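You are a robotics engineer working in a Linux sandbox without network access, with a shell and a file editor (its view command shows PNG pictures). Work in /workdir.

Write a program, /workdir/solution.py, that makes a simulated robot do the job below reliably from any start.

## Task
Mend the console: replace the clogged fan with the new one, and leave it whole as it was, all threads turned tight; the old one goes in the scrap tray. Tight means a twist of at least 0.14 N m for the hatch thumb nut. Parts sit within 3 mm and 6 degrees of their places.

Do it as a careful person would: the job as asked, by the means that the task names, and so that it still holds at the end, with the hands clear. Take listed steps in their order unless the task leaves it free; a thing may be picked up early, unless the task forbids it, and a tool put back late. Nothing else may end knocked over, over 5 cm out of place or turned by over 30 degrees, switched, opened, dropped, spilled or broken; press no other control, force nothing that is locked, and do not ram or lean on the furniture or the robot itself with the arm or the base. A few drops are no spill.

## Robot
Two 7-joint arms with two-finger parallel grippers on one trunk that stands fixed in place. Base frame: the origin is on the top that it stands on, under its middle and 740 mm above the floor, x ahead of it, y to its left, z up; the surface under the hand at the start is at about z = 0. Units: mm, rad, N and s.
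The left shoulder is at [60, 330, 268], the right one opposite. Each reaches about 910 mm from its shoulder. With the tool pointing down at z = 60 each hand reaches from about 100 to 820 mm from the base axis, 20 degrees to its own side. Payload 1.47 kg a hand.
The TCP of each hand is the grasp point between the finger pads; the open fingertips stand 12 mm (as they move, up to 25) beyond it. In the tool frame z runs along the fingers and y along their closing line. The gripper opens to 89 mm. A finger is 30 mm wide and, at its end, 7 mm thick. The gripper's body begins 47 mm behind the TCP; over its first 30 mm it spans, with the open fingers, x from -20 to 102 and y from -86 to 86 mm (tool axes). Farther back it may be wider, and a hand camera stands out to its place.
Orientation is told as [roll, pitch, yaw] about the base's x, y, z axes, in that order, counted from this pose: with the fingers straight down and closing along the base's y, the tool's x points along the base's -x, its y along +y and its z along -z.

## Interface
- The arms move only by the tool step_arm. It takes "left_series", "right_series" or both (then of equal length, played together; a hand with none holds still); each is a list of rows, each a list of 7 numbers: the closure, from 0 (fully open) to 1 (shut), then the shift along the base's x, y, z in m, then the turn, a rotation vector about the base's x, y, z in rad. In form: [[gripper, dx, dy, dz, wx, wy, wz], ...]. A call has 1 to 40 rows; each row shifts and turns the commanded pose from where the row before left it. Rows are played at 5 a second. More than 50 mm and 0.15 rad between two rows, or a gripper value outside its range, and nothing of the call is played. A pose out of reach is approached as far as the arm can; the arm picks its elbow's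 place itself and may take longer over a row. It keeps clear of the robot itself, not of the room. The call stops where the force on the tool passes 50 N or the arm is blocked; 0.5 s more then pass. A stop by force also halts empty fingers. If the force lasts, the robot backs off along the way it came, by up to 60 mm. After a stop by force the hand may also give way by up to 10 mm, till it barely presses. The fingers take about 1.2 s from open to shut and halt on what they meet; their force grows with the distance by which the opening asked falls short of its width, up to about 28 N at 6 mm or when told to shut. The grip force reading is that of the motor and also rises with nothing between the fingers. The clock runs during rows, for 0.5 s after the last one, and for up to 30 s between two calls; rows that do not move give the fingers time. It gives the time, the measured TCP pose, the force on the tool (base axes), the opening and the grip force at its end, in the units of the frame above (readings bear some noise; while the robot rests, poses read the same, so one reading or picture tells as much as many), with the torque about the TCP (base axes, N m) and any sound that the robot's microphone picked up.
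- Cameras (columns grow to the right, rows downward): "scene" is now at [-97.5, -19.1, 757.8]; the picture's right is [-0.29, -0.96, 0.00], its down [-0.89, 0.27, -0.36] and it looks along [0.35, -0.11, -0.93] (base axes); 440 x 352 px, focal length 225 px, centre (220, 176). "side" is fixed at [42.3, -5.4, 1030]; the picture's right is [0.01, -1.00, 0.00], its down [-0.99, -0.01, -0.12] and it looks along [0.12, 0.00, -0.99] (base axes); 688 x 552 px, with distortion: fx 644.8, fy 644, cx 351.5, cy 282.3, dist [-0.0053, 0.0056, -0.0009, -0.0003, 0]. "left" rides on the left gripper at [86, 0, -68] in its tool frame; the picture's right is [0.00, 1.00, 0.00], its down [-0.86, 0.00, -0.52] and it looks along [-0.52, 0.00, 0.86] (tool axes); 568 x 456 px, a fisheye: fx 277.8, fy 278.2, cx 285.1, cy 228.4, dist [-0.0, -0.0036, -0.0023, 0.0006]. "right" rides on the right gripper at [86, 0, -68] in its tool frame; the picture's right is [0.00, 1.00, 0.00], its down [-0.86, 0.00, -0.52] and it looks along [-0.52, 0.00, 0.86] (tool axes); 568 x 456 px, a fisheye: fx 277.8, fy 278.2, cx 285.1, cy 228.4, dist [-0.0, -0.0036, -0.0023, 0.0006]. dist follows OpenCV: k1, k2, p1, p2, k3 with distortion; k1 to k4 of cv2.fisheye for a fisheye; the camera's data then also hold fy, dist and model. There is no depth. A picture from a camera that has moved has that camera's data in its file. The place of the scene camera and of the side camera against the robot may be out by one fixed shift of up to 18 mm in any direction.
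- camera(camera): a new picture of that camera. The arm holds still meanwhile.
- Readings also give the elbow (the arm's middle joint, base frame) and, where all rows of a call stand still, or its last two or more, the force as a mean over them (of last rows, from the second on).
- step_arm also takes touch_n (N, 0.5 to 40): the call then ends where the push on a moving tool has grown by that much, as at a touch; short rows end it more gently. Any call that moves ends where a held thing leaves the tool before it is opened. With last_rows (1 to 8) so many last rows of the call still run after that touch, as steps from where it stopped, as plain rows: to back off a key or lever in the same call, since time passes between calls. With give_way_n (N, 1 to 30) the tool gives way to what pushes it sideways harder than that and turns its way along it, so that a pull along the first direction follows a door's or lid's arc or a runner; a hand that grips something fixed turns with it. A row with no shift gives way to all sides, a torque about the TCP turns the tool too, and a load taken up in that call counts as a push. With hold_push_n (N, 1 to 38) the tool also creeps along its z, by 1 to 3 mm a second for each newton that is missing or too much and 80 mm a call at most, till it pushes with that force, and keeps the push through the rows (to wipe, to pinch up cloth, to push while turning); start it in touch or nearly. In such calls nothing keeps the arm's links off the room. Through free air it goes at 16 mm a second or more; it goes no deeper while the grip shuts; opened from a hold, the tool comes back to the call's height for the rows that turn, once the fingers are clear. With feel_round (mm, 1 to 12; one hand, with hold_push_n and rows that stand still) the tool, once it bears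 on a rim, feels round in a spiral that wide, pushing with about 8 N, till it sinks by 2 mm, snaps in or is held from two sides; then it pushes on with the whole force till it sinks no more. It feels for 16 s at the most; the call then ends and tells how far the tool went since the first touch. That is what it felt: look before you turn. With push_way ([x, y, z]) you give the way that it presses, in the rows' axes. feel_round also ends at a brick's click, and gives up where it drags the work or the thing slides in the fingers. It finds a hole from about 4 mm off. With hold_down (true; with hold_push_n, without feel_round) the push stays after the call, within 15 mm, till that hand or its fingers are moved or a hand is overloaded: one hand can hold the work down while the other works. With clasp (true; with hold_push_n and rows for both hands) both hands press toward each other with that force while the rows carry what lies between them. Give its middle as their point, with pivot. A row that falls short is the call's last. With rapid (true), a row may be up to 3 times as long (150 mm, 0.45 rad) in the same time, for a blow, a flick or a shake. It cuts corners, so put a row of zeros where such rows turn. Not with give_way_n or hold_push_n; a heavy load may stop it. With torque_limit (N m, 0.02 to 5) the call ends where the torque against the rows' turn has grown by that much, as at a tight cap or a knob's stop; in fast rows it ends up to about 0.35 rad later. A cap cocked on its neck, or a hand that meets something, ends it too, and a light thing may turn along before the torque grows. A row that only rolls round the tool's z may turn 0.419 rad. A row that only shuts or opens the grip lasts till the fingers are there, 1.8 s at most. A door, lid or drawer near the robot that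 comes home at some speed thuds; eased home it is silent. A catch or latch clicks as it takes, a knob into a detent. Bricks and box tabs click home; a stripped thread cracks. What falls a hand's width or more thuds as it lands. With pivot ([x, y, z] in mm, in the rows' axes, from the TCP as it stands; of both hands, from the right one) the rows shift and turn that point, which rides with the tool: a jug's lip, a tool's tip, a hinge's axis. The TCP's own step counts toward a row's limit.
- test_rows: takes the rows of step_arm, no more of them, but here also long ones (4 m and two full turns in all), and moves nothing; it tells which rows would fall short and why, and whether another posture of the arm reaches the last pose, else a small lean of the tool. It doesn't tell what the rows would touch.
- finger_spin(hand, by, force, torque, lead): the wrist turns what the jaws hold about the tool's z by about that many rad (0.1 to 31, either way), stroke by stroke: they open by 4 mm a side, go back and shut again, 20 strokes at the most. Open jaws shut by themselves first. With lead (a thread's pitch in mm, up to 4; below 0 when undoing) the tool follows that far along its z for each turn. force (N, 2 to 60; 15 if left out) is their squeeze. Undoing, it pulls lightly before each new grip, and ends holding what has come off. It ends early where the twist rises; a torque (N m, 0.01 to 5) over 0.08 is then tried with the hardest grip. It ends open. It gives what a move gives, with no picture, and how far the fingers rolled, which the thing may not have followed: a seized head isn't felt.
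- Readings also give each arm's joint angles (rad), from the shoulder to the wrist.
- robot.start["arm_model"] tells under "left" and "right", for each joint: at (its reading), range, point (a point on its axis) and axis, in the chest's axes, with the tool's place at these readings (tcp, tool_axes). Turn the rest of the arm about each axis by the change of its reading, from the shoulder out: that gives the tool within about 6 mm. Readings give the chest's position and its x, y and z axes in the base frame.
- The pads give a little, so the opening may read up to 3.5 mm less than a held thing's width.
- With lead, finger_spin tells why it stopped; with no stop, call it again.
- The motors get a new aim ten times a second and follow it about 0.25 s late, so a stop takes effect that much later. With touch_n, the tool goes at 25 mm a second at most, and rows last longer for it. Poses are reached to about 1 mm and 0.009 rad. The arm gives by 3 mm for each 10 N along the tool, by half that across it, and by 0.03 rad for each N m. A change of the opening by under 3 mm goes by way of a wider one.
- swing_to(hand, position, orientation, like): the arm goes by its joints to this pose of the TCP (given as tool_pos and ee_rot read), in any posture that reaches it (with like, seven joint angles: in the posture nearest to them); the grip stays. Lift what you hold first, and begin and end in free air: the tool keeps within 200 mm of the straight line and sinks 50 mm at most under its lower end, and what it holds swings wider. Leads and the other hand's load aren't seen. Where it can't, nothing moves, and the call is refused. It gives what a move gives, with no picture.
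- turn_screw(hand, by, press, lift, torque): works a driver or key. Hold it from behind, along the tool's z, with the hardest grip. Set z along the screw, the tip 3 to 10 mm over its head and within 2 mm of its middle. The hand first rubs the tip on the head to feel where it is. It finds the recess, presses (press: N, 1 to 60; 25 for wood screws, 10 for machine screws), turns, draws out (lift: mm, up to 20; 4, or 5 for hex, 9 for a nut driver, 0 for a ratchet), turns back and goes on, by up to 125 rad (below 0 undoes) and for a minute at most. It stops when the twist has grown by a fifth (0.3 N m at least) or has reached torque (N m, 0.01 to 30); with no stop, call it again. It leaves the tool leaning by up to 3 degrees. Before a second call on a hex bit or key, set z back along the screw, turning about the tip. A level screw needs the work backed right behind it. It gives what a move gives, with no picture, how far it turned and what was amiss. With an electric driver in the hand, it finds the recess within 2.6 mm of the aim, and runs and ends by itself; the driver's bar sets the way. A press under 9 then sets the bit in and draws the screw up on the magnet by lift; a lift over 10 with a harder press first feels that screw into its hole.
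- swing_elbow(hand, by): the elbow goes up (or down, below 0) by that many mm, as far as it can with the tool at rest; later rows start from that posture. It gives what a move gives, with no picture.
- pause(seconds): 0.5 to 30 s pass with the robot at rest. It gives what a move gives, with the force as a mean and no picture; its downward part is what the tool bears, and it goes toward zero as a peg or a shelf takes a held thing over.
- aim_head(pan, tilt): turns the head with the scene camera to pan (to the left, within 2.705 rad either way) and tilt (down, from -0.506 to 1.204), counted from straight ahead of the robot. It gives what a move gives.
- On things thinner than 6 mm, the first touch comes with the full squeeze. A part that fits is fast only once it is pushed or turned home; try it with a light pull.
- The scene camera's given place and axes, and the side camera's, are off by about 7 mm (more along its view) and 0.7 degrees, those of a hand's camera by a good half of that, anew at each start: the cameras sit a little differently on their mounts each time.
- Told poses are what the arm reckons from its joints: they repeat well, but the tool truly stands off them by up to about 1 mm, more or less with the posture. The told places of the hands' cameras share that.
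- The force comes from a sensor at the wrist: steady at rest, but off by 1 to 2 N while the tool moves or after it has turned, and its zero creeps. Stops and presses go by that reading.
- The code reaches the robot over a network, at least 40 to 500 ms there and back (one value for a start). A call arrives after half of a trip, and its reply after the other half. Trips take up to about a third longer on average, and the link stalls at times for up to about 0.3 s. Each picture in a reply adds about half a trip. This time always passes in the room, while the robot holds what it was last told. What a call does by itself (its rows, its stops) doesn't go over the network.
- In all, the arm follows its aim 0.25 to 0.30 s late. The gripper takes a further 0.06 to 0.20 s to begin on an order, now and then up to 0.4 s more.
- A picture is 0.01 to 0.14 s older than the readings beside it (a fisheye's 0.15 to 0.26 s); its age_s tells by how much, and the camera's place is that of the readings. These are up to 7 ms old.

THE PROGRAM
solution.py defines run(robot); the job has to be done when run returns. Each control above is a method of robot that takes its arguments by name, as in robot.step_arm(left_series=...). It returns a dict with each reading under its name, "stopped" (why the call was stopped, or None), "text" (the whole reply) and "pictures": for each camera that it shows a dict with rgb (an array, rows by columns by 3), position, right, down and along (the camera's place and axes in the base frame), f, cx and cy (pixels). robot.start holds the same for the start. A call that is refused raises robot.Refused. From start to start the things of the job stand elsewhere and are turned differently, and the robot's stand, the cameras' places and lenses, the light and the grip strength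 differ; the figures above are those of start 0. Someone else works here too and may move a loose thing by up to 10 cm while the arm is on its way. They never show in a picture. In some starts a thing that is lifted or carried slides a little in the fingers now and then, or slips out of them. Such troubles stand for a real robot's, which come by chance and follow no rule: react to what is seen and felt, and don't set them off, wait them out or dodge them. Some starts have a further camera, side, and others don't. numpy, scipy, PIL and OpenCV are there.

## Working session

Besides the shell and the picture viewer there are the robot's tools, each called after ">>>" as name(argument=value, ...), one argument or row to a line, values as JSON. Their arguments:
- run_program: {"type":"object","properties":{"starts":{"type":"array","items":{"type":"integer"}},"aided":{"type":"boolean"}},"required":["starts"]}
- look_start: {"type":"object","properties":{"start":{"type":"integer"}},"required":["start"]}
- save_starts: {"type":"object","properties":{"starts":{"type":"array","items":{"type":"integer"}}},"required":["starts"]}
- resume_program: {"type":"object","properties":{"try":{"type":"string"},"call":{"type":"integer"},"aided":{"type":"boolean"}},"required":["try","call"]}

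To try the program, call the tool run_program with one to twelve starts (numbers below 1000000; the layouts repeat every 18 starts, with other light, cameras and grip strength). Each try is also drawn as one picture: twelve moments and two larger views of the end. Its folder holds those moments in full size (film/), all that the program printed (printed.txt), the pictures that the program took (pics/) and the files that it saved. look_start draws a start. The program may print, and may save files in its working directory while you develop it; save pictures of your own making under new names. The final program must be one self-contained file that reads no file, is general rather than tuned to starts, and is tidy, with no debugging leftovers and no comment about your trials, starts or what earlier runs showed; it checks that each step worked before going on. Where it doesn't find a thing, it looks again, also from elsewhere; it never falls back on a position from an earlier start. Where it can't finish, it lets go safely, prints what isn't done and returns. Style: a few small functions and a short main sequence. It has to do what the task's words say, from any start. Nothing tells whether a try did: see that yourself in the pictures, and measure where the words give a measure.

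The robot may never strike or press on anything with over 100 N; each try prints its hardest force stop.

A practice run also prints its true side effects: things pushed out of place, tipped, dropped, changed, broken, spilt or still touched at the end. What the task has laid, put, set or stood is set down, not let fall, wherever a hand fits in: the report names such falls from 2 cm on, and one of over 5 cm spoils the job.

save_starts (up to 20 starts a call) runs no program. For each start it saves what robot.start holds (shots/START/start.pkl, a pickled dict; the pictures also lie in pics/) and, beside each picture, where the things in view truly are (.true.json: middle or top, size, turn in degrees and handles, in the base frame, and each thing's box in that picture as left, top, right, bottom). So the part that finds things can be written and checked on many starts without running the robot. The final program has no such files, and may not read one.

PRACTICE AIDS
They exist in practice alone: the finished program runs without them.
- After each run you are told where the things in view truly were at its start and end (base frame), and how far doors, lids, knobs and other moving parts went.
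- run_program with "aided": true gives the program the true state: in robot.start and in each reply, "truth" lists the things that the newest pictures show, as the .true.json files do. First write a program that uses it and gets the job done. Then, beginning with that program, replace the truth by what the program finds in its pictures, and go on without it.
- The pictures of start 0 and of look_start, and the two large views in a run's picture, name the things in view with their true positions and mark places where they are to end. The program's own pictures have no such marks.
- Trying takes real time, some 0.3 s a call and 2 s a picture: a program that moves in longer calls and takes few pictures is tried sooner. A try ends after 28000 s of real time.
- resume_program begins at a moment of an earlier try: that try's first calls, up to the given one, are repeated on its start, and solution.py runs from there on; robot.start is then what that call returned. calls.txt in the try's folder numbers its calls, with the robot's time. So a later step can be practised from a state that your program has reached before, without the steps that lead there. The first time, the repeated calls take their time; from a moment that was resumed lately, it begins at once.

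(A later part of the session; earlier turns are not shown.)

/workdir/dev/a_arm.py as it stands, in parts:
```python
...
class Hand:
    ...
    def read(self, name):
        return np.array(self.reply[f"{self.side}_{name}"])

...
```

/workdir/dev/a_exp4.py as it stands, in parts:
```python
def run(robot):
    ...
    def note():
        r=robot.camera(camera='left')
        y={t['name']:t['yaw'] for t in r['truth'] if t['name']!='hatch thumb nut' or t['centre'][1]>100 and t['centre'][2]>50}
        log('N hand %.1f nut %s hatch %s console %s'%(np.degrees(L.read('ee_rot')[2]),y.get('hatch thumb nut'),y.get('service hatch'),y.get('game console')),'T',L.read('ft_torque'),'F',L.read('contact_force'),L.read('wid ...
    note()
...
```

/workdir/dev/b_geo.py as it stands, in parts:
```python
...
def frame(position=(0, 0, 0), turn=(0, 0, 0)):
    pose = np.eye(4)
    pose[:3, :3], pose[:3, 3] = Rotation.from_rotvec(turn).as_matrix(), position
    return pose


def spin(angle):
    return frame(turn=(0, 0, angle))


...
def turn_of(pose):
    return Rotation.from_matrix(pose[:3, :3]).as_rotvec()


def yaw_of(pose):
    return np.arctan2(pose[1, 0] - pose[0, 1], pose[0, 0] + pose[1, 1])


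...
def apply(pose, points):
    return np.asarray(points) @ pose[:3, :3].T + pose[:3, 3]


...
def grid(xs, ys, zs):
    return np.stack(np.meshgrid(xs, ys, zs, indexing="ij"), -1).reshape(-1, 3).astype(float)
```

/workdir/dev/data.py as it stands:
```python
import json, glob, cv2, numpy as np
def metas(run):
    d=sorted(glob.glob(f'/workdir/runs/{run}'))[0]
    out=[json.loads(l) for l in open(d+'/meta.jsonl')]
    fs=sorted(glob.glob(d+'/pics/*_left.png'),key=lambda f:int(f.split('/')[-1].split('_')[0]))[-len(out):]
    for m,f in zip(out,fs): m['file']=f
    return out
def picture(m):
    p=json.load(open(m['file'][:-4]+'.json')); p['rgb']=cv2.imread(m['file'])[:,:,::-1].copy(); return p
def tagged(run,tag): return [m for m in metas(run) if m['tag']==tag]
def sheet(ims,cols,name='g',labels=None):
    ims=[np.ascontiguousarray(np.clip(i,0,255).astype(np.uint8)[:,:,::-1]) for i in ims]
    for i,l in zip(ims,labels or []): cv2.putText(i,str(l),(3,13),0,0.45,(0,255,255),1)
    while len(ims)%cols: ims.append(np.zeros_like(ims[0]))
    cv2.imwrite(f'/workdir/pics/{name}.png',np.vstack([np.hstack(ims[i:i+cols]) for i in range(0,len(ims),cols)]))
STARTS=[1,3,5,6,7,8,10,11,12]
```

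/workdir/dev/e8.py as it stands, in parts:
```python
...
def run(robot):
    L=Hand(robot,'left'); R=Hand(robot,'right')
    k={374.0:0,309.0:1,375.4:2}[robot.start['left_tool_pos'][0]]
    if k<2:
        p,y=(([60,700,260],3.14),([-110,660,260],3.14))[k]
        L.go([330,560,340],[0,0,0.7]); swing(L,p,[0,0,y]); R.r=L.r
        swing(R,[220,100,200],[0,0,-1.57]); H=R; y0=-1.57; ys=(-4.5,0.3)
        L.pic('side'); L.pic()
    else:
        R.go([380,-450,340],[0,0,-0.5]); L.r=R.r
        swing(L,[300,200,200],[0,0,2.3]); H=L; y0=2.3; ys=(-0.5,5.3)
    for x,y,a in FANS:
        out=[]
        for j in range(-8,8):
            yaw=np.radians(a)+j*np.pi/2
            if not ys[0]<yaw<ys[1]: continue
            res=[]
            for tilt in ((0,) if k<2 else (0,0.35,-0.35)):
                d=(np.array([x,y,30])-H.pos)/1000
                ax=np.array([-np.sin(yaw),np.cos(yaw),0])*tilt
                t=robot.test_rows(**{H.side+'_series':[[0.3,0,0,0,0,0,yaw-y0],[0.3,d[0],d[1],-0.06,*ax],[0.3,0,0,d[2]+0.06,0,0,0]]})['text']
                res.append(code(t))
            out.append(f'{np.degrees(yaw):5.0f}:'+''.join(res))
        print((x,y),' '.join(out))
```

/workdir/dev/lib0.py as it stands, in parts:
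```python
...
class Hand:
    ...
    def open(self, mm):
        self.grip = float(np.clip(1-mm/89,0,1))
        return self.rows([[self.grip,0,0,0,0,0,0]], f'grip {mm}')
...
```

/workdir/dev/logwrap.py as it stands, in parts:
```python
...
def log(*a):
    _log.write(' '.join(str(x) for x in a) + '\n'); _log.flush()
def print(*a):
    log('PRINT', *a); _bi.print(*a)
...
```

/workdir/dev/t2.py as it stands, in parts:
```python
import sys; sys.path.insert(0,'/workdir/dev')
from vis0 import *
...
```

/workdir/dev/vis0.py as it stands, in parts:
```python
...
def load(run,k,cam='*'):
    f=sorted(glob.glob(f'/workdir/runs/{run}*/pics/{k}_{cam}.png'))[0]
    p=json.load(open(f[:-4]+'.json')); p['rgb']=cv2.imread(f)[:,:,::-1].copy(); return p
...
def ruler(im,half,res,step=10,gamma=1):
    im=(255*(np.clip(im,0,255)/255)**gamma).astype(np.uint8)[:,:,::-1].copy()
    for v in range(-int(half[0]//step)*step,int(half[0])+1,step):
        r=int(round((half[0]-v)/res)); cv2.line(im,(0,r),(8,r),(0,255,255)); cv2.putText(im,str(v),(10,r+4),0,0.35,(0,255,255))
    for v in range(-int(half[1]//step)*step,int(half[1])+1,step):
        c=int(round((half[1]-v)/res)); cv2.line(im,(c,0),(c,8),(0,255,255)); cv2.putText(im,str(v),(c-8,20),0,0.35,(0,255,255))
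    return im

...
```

```bash
cd /workdir; cat > dev/b_vis.py <<'EOF'

# ---------------------------------------------------------------- seeing

class View:
    """A picture of the hand's fisheye camera, and where it was taken from."""

    def __init__(self, picture, mount):
        axes = np.array([picture[name] for name in ("right", "down", "along")]).T
        self.told = frame(picture["position"], Rotation.from_matrix(axes).as_rotvec())
        self.pose, self.lens = self.told @ mount, picture
        self.rgb = np.asarray(picture["rgb"], np.float32)

    def project(self, points):
        x, y, z = np.moveaxis(apply(inv(self.pose), points), -1, 0)
        radius = np.hypot(x, y) + 1e-9
        angle = np.arctan2(radius, z)
        scale = angle * np.polyval([*self.lens["dist"][::-1], 1], angle ** 2) / radius
        return np.stack([self.lens["f"] * scale * x + self.lens["cx"], self.lens["fy"] * scale * y + self.lens["cy"]], -1)

    def sample(self, pixels):
        return cv2.remap(self.rgb, pixels.astype(np.float32), None, cv2.INTER_CUBIC, borderMode=cv2.BORDER_REPLICATE).clip(0)

    def shows(self, pixels):
        offset = pixels - (self.lens["cx"], self.lens["cy"])
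        return (np.abs(offset) < np.array(self.rgb.shape[1::-1]) / 2 - 8).all(-1) & (norm(offset, axis=-1) < self.lens["f"])

    def facing(self, edges, pose):
        """The edges that this view can show of a thing at that pose."""
        towards = apply(inv(pose), self.pose[:3, 3]) - edges["at"]
        wanted = edges["side"] * (towards * edges["out"]).sum(1) >= 0
        return edges[wanted & self.shows(self.project(apply(pose, edges["at"])))]


def contrast(step, colour):
    """How strongly a step in log colour is of the expected kind; any kind where colour is zero."""
    return np.where(np.any(colour, -1), (step * colour).sum(-1), 0.4 * norm(step, axis=-1))


def trace(view, edges, pose, reach):
    """Seek each edge within reach (px) of where the pose puts it: gives pixel, normal, strength."""
    pixel, ahead, outside = (view.project(apply(pose, edges["at"] + 0.2 * way)) for way in (0, edges["along"], edges["out"]))
    along = (ahead - pixel) / norm(ahead - pixel, axis=1, keepdims=True)
    normal = along[:, ::-1] * (1, -1)
    normal *= np.sign(((outside - pixel) * normal).sum(1, keepdims=True))
    offsets = np.arange(-reach - 1.5, reach + 1.6, 0.5)
    rungs = pixel[:, None] + offsets[:, None] * normal[:, None]
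    profile = np.mean([view.sample(rungs + shift * along[:, None]) for shift in (-1, 0, 1)], 0)
    outer, inner = profile[:, 4:] + profile[:, 3:-1], profile[:, 1:-3] + profile[:, :-4]
    level = (outer + inner).mean(1, keepdims=True) / 2 + 16
    gain = contrast((outer - inner) / level, edges["colour"][:, None])
    peaks = (gain[:, 1:-1] >= gain[:, :-2]) & (gain[:, 1:-1] > gain[:, 2:])
    rating = np.where(peaks, gain[:, 1:-1] / (1 + (offsets[3:-3] / (reach + 1)) ** 2), 0)
    row, best = np.arange(len(edges)), rating.argmax(1)
    before, peak, after = (gain[row, best + k] for k in range(3))
    offset = offsets[3:-3][best] + 0.25 * (before - after) / np.minimum(before - 2 * peak + after, -1e-6)
    strength = np.clip(peak / 0.12 - 0.2, 0, 1) * (rating.max(1) > 0)
    return pixel + np.where(strength > 0, offset, 0)[:, None] * normal, normal, strength


def misfit(view, edges, pose, traced):
    pixel, normal, strength = traced
    return ((view.project(apply(pose, edges["at"])) - pixel) * normal).sum(1) * np.sqrt(strength)


def solve(residuals, count, reach):
    """Minimise residuals(x), which gives misfits in px and priors, with little weight on stray edges."""
    def softened(x):
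        misfits, priors = residuals(x)
        return np.r_[np.sign(misfits) * np.sqrt(np.log1p((misfits / (0.25 + reach / 4)) ** 2)), priors]
    return least_squares(softened, np.zeros(count), x_scale=np.resize([1, 1, 1, 0.02, 0.02, 0.02], count), max_nfev=12).x


def fit(view, edges, guess, leeway, reaches=(4, 2, 1, 1)):
    """Refine a pose on the picture's edges. Gives it with the share of edges that bear it out."""
    pose, moved = guess, np.zeros(6)
    for reach in reaches:
        seen = view.facing(edges, pose)
        if len(seen) < 12:
            return guess, 0.0
        traced = trace(view, seen, pose, reach)
        moved += solve(lambda x: (misfit(view, seen, guess @ frame(*np.split(moved + x, 2)), traced), (moved + x) / leeway), 6, reach)
        pose = guess @ frame(*np.split(moved, 2))
    traced = trace(view, seen, pose, 1)
    return pose, float(np.mean(traced[2] * (np.abs(misfit(view, seen, pose, traced)) < 0.8)))


def calibrate(views, edges, pose):
    """Find how the camera truly sits on the hand, from views of one level thing at a known height."""
    mount = np.eye(4)
    poses = [fit(view, edges, pose, FREE, (6, 3, 2, 1))[0] for view in views]
    traced = [(view.facing(edges, seen), trace(view, view.facing(edges, seen), seen, 1)) for view, seen in zip(views, poses)]

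    def residuals(x):
        misfits = []
        for view, (seen, hits) in zip(views, traced):
            view.pose = view.told @ frame(x[:3], x[3:6])
            misfits.append(misfit(view, seen, pose @ frame((x[6], x[7], 0), (0, 0, x[8])), hits))
        return np.concatenate(misfits)
    x = least_squares(residuals, np.zeros(9), loss="soft_l1", x_scale="jac").x
    return frame(x[:3], x[3:6]), pose @ frame((x[6], x[7], 0), (0, 0, x[8])), residuals(x)

EOF
cat > dev/b_mod.py <<'EOF'

# ---------------------------------------------------------------- the things

EDGE = np.dtype([("at", float, 3), ("along", float, 3), ("out", float, 3), ("colour", float, 3), ("side", float)])
# The step in log colour that is expected from an outline's inside to its outside.
ANY, DARK, LIGHT = (0, 0, 0), (0.33, 0.33, 0.33), (-0.33, -0.33, -0.33)
GREEN, WARM, RED, BLUE = (0.6, -1, 0.2), (-0.6, 0, 0.6), (-0.7, 0.7, 0), (1, 0, -0.3)
NEAR, FAR = 1, -1  # an edge that counts only while its side faces the camera, or faces away
FREE = np.array([20, 20, 20, 0.5, 0.5, 0.5])


def outline(points, outwards, z, colour, side):
    return np.array([((x, y, z), (-b, a, 0), (a, b, 0), colour, side) for (x, y), (a, b) in zip(points, outwards)], EDGE)


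def ring(radius, z, colour, centre=(0, 0), count=16, side=0):
    outwards = np.array([(np.cos(a), np.sin(a)) for a in np.arange(count) * 2 * np.pi / count])
    return outline(centre + radius * outwards, outwards, z, colour, side)


def rectangle(half, z, colour, centre=(0, 0), step=5, corner=2, side=0):
    points, outwards = [], []
    for out in np.array([(1, 0), (-1, 0), (0, 1), (0, -1)]):
        span = np.abs(out[::-1]) @ half - corner
        for s in np.linspace(-span, span, int(2 * span / step) + 1) if span > 0 else ():
            points.append(centre + out * half + s * out[::-1])
            outwards.append(out)
    return outline(points, outwards, z, colour, side)


def silhouette(half, height, colour, **spacing):
    return np.r_[rectangle(half, height, colour, side=FAR, **spacing), rectangle(half, 0, colour, side=NEAR, **spacing)]


def holes(radius, z):
    return np.concatenate([ring(radius, z, DARK, (x, y), 4) for x in (-20, 20) for y in (-20, 20)])

HATCH_EDGES = np.concatenate([rectangle((66, 88), 3, (0, 0, -1), step=6, corner=4)]
    + [rectangle((16, 1), 3, DARK, (x, y), 24, 3) for x in (-38, 38) for y in range(-50, 51, 5)])
EOF
cat > dev/t3.py <<'EOF'
import sys,time; sys.path.insert(0,'/workdir/dev')
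from data import *
for f in ('b_geo','b_mod','b_vis'): exec(open(f'/workdir/dev/{f}.py').read())
np.set_printoptions(precision=2,suppress=True,linewidth=200)
def tool(m): st=m['state']; return frame(st['left_tool_pos'],Rotation.from_euler('xyz',st['left_ee_rot']).as_rotvec())
def well(s):
    t=[t for t in metas(f'017_start{s}')[1]['truth'] if t['name']=='service hatch'][0]; return frame((*t['centre'][:2],74))
if __name__=='__main__':
  for s in (1,5,7,8,10):
    ms=metas(f'017_start{s}'); W=well(s)
    cal=[m for m in ms if m['tag']=='calib']; oth=[m for m in ms if m['tag']=='survey']+[m for m in ms if m['tag']=='hover nut'][:1]
    for mode in ('cam','tool'):
        def mk(m,mount):
            v=View(picture(m),np.eye(4))
            if mode=='tool': v.told=tool(m)@NOM
            v.pose=v.told@mount; return v
        v=View(picture(cal[0]),np.eye(4)); NOM=frame((-86,0,68))@frame(turn=turn_of(inv(tool(cal[0]))@v.told))
        vs=[mk(m,np.eye(4)) for m in cal]
        # good starting poses
        t0=time.time(); mount,P,res=calibrate(vs,HATCH_EDGES,W)
        print(s,mode,'mount',mount[:3,3],1000*turn_of(mount),'hatch',P[:2,3]-W[:2,3],1000*yaw_of(P),'res %.2f %.2f'%(np.median(np.abs(res)),np.mean(np.abs(res)<.7)),'%.1fs'%(time.time()-t0))
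        o=[]
        for m in cal+oth:
            p,sc=fit(mk(m,mount),HATCH_EDGES,W,FREE); o.append(f'{p[:3,3]-W[:3,3]}{sc:.1f}'.replace(' ',',').replace(',,',','))
        print('    ',' '.join(o))
EOF
python3 dev/t3.py
```

```text
1 cam mount [-0.11  3.06 -1.19] [ 2.79  0.36 -2.61] hatch [ 0.51 -0.3 ] 0.9360272765079984 res 0.13 0.97 0.2s
     [,0.41,-0.32,-0.22]1.0 [,0.51,-0.26,-0.19]1.0 [,0.61,-0.37,-0.17]1.0 [,0.62,-0.24,0.19]0.8 [,0.9,-0.02,0.65]1.0 [,0.5,-0.23,-0.24]1.0 [,1.1,-0.33,-0.53]0.7 [,0.38,-0.14,-0.42]0.9
1 tool mount [-0.52  2.71 -1.47] [ 1.37  1.82 -5.98] hatch [0.11 0.45] 5.209613464692303 res 0.13 0.99 0.2s
     [0.02,0.44,0.03]1.0 [0.14,0.42,0.07]1.0 [-0.09,0.38,-0.,]1.0 [0.59,0.55,0.14]0.8 [0.96,0.98,0.66]1.0 [-0.16,0.73,0.03]1.0 [-0.83,0.62,-0.15]0.7 [0.4,0.68,0.1,]0.9
5 cam mount [-1.81 -0.03  1.2 ] [-2.98  1.45  1.95] hatch [0.6 0.6] -0.03492858322742148 res 0.12 1.00 0.1s
     [,0.6,,0.57,-0.21]1.0 [0.48,0.64,0.05]1.0 [,0.82,0.58,-0.02]1.0 [0.66,0.61,0.16]0.8 [0.27,0.9,0.17]1.0 [0.65,1.02,0.34]1.0 [,0.89,1.39,-0.09]1.0 [,0.68,0.71,-0.05]0.9
5 tool mount [-2.46 -0.66  0.88] [-4.36  3.9  -4.46] hatch [0.04 0.51] 7.0015978280119056 res 0.11 1.00 0.1s
     [-0.06,0.47,0.,]1.0 [-0.08,0.59,-0.08]1.0 [,0.13,0.45,-0.16]1.0 [0.28,0.59,0.36]0.8 [1.46,0.94,0.4,]1.0 [0.33,0.67,0.45]1.0 [-1.24,1.05,-0.41]1.0 [0.22,0.49,0.28]0.9
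7 cam mount [-1.07 -1.32 -0.93] [ 2.09  3.14 -0.99] hatch [0.87 0.53] 0.30627239103861653 res 0.15 0.98 0.2s
     [0.48,0.48,0.05]1.0 [,0.91,0.67,-0.11]1.0 [,0.9,,0.4,-0.02]1.0 [1.3,0.65,0.18]0.8 [1.48,1.08,1.33]0.9 [1.28,0.67,0.75]1.0 [,1.65,0.86,-0.25]0.9 [0.89,0.84,0.16]0.9
7 tool mount [-0.81 -1.89 -0.93] [3.39 2.2  1.11] hatch [-0.04  0.07] -1.9820064538894904 res 0.13 1.00 0.2s
     [-0.23,0.03,0.08]1.0 [-0.01,0.07,0.14]1.0 [-0.06,-0.05,-0.28]1.0 [0.07,0.11,0.05]0.8 [-0.13,0.83,1.07]0.9 [0.34,0.58,0.72]1.0 [,1.18,0.25,-0.23]0.9 [-0.26,-0.1,,0.01]0.9
8 cam mount [ 3.24  1.22 -0.63] [  1.55 -16.49  13.24] hatch [-1.84 -1.04] -17.595956143324806 res 0.37 0.67 0.2s
     [-2.45,-1.7,,0.34]0.8 [-3.16,-0.87,0.35]1.0 [,1.06,-1.2,,0.19]1.0 [-1.32,-0.99,0.06]0.8 [-2.51,0.56,0.1,]1.0 [1.08,0.15,1.09]1.0 [,4.56,-0.41,3.12]0.7 [-2.04,-1.19,0.52]0.8
8 tool mount [-2.86  0.3  -0.26] [-2.43  1.37 -3.59] hatch [0.2  0.11] 4.71908871627133 res 0.10 1.00 0.2s
     [,0.13,0.11,-0.04]1.0 [,0.25,0.13,-0.04]1.0 [,0.19,0.1,-0.04]1.0 [0.22,0.11,0.13]0.8 [0.99,1.28,0.74]1.0 [0.44,0.02,0.47]1.0 [-0.46,-0.2,,0.37]0.7 [0.31,0.08,0.06]0.9
10 cam mount [-4.33  3.33  3.68] [ 10.43  31.86 -49.96] hatch [-1.1  -0.43] 60.274042687333704 res 0.34 0.76 0.2s
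     [-0.57,-1.91,0.42]0.4 [-0.87,2.63,-2.23]0.4 [-0.63,1.56,0.28]0.4 [0.7,1.65,2.1,]0.4 [8.7,2.85,5.47]0.7 [-5.92,0.26,-2.43]0.6 [,3.64,-0.9,,0.37]0.4 [,5.51,-2.11,-4.3,]0.4
10 tool mount [-5.12  2.74  3.74] [ 11.14  35.28 -56.96] hatch [ 0.22 -0.61] 68.5676235554038 res 0.33 0.74 0.2s
     [,0.52,-2.06,0.,]0.4 [,0.28,2.44,-2.29]0.4 [0.08,1.36,0.36]0.4 [0.78,1.37,1.77]0.4 [9.35,1.23,4.08]0.6 [-5.64,-0.51,-2.3,]0.6 [,1.02,-1.85,-0.93]0.5 [,3.2,,0.17,-0.31]0.3
```

```bash
cd /workdir; python3 - <<'EOF'
s=open('dev/b_vis.py').read()
a=s.index('    def __init__'); b=s.index('    def project')
s=s[:a]+'''    def __init__(self, picture, hand_pose, mount):
        self.hand_pose, self.pose, self.lens = hand_pose, hand_pose @ mount, picture
        self.rgb = np.asarray(picture["rgb"], np.float32)

'''+s[b:]
a=s.index('def calibrate')
s=s[:a]+'''def scan(view, edges, near, distance, angle, cell, count=1):
    """The poses within distance and angle of near, in its own plane, where the top edges match best."""
    top = edges["at"][:, 2].max()
    edges = edges[edges["at"][:, 2] > top - 4.5]
    radius = norm(edges["at"][:, :2], axis=1).max()
    rim, span = int(radius / cell) + 1, 2 * int(distance / cell) + 1
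    axis = (np.arange(span + 2 * rim) - span // 2 - rim) * cell
    pixels = view.project(apply(near, grid(axis, axis, [top]))).reshape(len(axis), -1, 2)
    image = cv2.GaussianBlur(np.log(view.sample(pixels) + 16), (0, 0), 0.9)
    dx, dy = np.gradient(image, axis=(0, 1)) * view.shows(pixels)[..., None]

    @cache
    def response(colour, sector):
        cos, sin = np.cos(sector * np.pi / 12), np.sin(sector * np.pi / 12)
        across, along = (contrast(slope, np.array(colour)) for slope in (cos * dx + sin * dy, cos * dy - sin * dx))
        return ((across - np.abs(along) / 2) / (np.abs(across) + np.abs(along) + 0.03)).astype(np.float32)

    turns = np.linspace(-angle, angle, 2 * int(np.ceil(angle * radius / cell / 1.5)) + 1)
    best, best_turn = np.full((span, span), -np.inf), np.zeros((span, span))
    for turn in turns:
        cells = np.rint(apply(spin(turn), edges["at"])[:, :2] / cell).astype(int) + rim
        sectors = np.rint((np.arctan2(edges["out"][:, 1], edges["out"][:, 0]) + turn) * 12 / np.pi).astype(int) % 24
        total = np.zeros((span, span), np.float32)
        for (i, j), sector, colour in zip(cells.tolist(), sectors.tolist(), edges["colour"].tolist()):
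            total += response(tuple(colour), sector)[i:i + span, j:j + span]
        best_turn[total > best], best = turn, np.maximum(total, best)
    peaks = np.argwhere(best == cv2.dilate(best, np.ones((15, 15))))
    peaks = sorted(peaks.tolist(), key=lambda peak: -best[tuple(peak)])[:count]
    return [near @ frame((axis[i + rim], axis[j + rim], 0), (0, 0, best_turn[i, j])) for i, j in peaks]


def calibrate(views, edges, pose, mount):
    """How the camera truly sits on the hand, from views of one level thing at a known height."""
    traced = []
    for view in views:
        found, score = fit(view, edges, scan(view, edges, pose, 14, 0.06, 1)[0], FREE)
        seen = view.facing(edges, found)
        traced.append((seen, trace(view, seen, found, 1)))

    def residuals(x):
        for view in views:
            view.pose = view.hand_pose @ mount @ frame(x[:3], x[3:6])
        moved = pose @ frame((x[6], x[7], 0), (0, 0, x[8]))
        return np.concatenate([misfit(view, seen, moved, hits) for view, (seen, hits) in zip(views, traced)])
    x = least_squares(residuals, np.zeros(9), loss="soft_l1", x_scale="jac").x
    return mount @ frame(x[:3], x[3:6]), pose @ frame((x[6], x[7], 0), (0, 0, x[8])), residuals(x)

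'''
open('dev/b_vis.py','w').write(s)
EOF
cat > dev/base.py <<'EOF'
import sys,time,pickle,os; sys.path.insert(0,'/workdir/dev')
from data import *
for f in ('b_geo','b_mod','b_vis'): exec(open(f'/workdir/dev/{f}.py').read())
np.set_printoptions(precision=2,suppress=True,linewidth=200)
def tool(m): st=m['state']; return frame(st['left_tool_pos'],Rotation.from_euler('xyz',st['left_ee_rot']).as_rotvec())
def well(s):
    t=[t for t in metas(f'017_start{s}')[1]['truth'] if t['name']=='service hatch'][0]; return frame((*t['centre'][:2],74))
def told(m):
    p=picture(m); return inv(tool(m))@frame(p['position'],Rotation.from_matrix(np.array([p['right'],p['down'],p['along']]).T).as_rotvec())
CAL=pickle.load(open('/workdir/dev/cal.pkl','rb')) if os.path.exists('/workdir/dev/cal.pkl') else {}
def view(s,m): return View(picture(m),tool(m),CAL[s][0])
def topview(v,pose,half,res,z=0):
    xs=np.arange(half[0],-half[0]-1e-6,-res); ys=np.arange(half[1],-half[1]-1e-6,-res)
    return v.sample(v.project(apply(pose,grid(xs,ys,[z]))).reshape(len(xs),len(ys),2))
def overlay(v,edges,pose,h=110,k=2,gain=1):
    c=v.project(apply(pose,[0,0,8.])).astype(int); im=cv2.copyMakeBorder(v.rgb,h,h,h,h,0)[c[1]:c[1]+2*h,c[0]:c[0]+2*h]
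    if im.shape[:2]!=(2*h,2*h): return np.zeros((int(2*h*k),int(2*h*k),3))
    im=cv2.resize(255*(im/255)**0.7,None,fx=k,fy=k,interpolation=cv2.INTER_CUBIC)
    e=v.facing(edges,pose)
    if len(e):
        tr=trace(v,e,pose,1); ok=tr[2]*(np.abs(misfit(v,e,pose,tr))<.8)
        for p,o in zip((v.project(apply(pose,e['at']))-c+h+.5)*k-.5,ok): cv2.circle(im,tuple(np.rint(p).astype(int).tolist()),1,(255*(1-o),255*o,0),-1)
    return im
EOF
cat > dev/t4.py <<'EOF'
from base import *
for s in (1,2,3,4,5,6,7,8,10,11,12,13):
    ms=metas(f'017_start{s}'); W=well(s)
    cal=[m for m in ms if m['tag']=='calib'][:3]+[m for m in ms if m['tag']=='survey'][:2]
    NOM=told(cal[1]); t0=time.time()
    mount,P,res=calibrate([View(picture(m),tool(m),NOM) for m in cal],HATCH_EDGES,W,NOM); CAL[s]=(mount,P)
    D=inv(NOM)@mount
    print(s,'mount',D[:3,3],1000*turn_of(D),'hatch',P[:2,3]-W[:2,3],'%.1f'%(1000*yaw_of(P)),'res %.2f %.2f'%(np.median(np.abs(res)),np.mean(np.abs(res)<.7)),'%.1fs'%(time.time()-t0))
pickle.dump(CAL,open('/workdir/dev/cal.pkl','wb'))
from vis0 import ruler
ims=[]
for s,tag in ((10,'hover filter'),(10,'high old fan')):
    m=tagged(f'017_start{s}',tag)[0]; ims.append(ruler(topview(view(s,m),CAL[s][1]@frame((0,-30,0)),(95,140),0.25),(95,140),0.25,gamma=.55)[:,:,::-1])
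sheet(ims,1)
EOF
cd dev; python3 t4.py
```

```text
1 mount [-0.41  3.6  -0.94] [ 1.7   1.85 -3.12] hatch [0.04 0.43] 1.5 res 0.16 1.00 0.5s
2 mount [-3.21 -0.33 -1.11] [ 6.3  -6.31  2.31] hatch [-0.87 -0.6 ] 0.1 res 0.19 0.97 0.4s
3 mount [-0.82 -4.18 -3.91] [-4.96  4.4   1.42] hatch [0.05 0.04] 1.6 res 0.15 1.00 0.5s
4 mount [2.58 1.77 4.64] [-1.7   1.01 -0.88] hatch [-0.65  0.26] 1.5 res 0.16 1.00 0.5s
5 mount [-1.47  0.22  1.46] [-2.29  2.53 -0.19] hatch [0.03 0.52] 2.1 res 0.13 1.00 0.5s
6 mount [-1.39 -2.31 -0.27] [-1.08 -0.98  0.81] hatch [-0.46  0.6 ] 2.8 res 0.16 1.00 0.5s
7 mount [-0.18 -1.56 -1.  ] [ 0.58  4.36 -2.47] hatch [-0.07  0.08] 1.8 res 0.15 0.99 0.5s
8 mount [-3.5  -0.01 -0.85] [-0.34  2.03  0.01] hatch [0.22 0.12] 2.4 res 0.13 0.99 0.5s
10 mount [ 1.34 -1.28  1.84] [4.63 1.53 0.07] hatch [0.11 0.04] 2.8 res 0.16 1.00 0.5s
11 mount [-0.32  2.53 -4.99] [  0.27 -12.76   5.2 ] hatch [-0.76  1.92] -8.4 res 0.34 0.84 0.6s
12 mount [1.92 1.26 3.58] [-2.57  3.5   8.23] hatch [-0.27 -0.23] -0.1 res 0.14 1.00 0.5s
13 mount [-1.12 -2.02  1.34] [-1.15  8.78 -3.55] hatch [-0.37 -0.24] -2.5 res 0.14 1.00 0.5s
```

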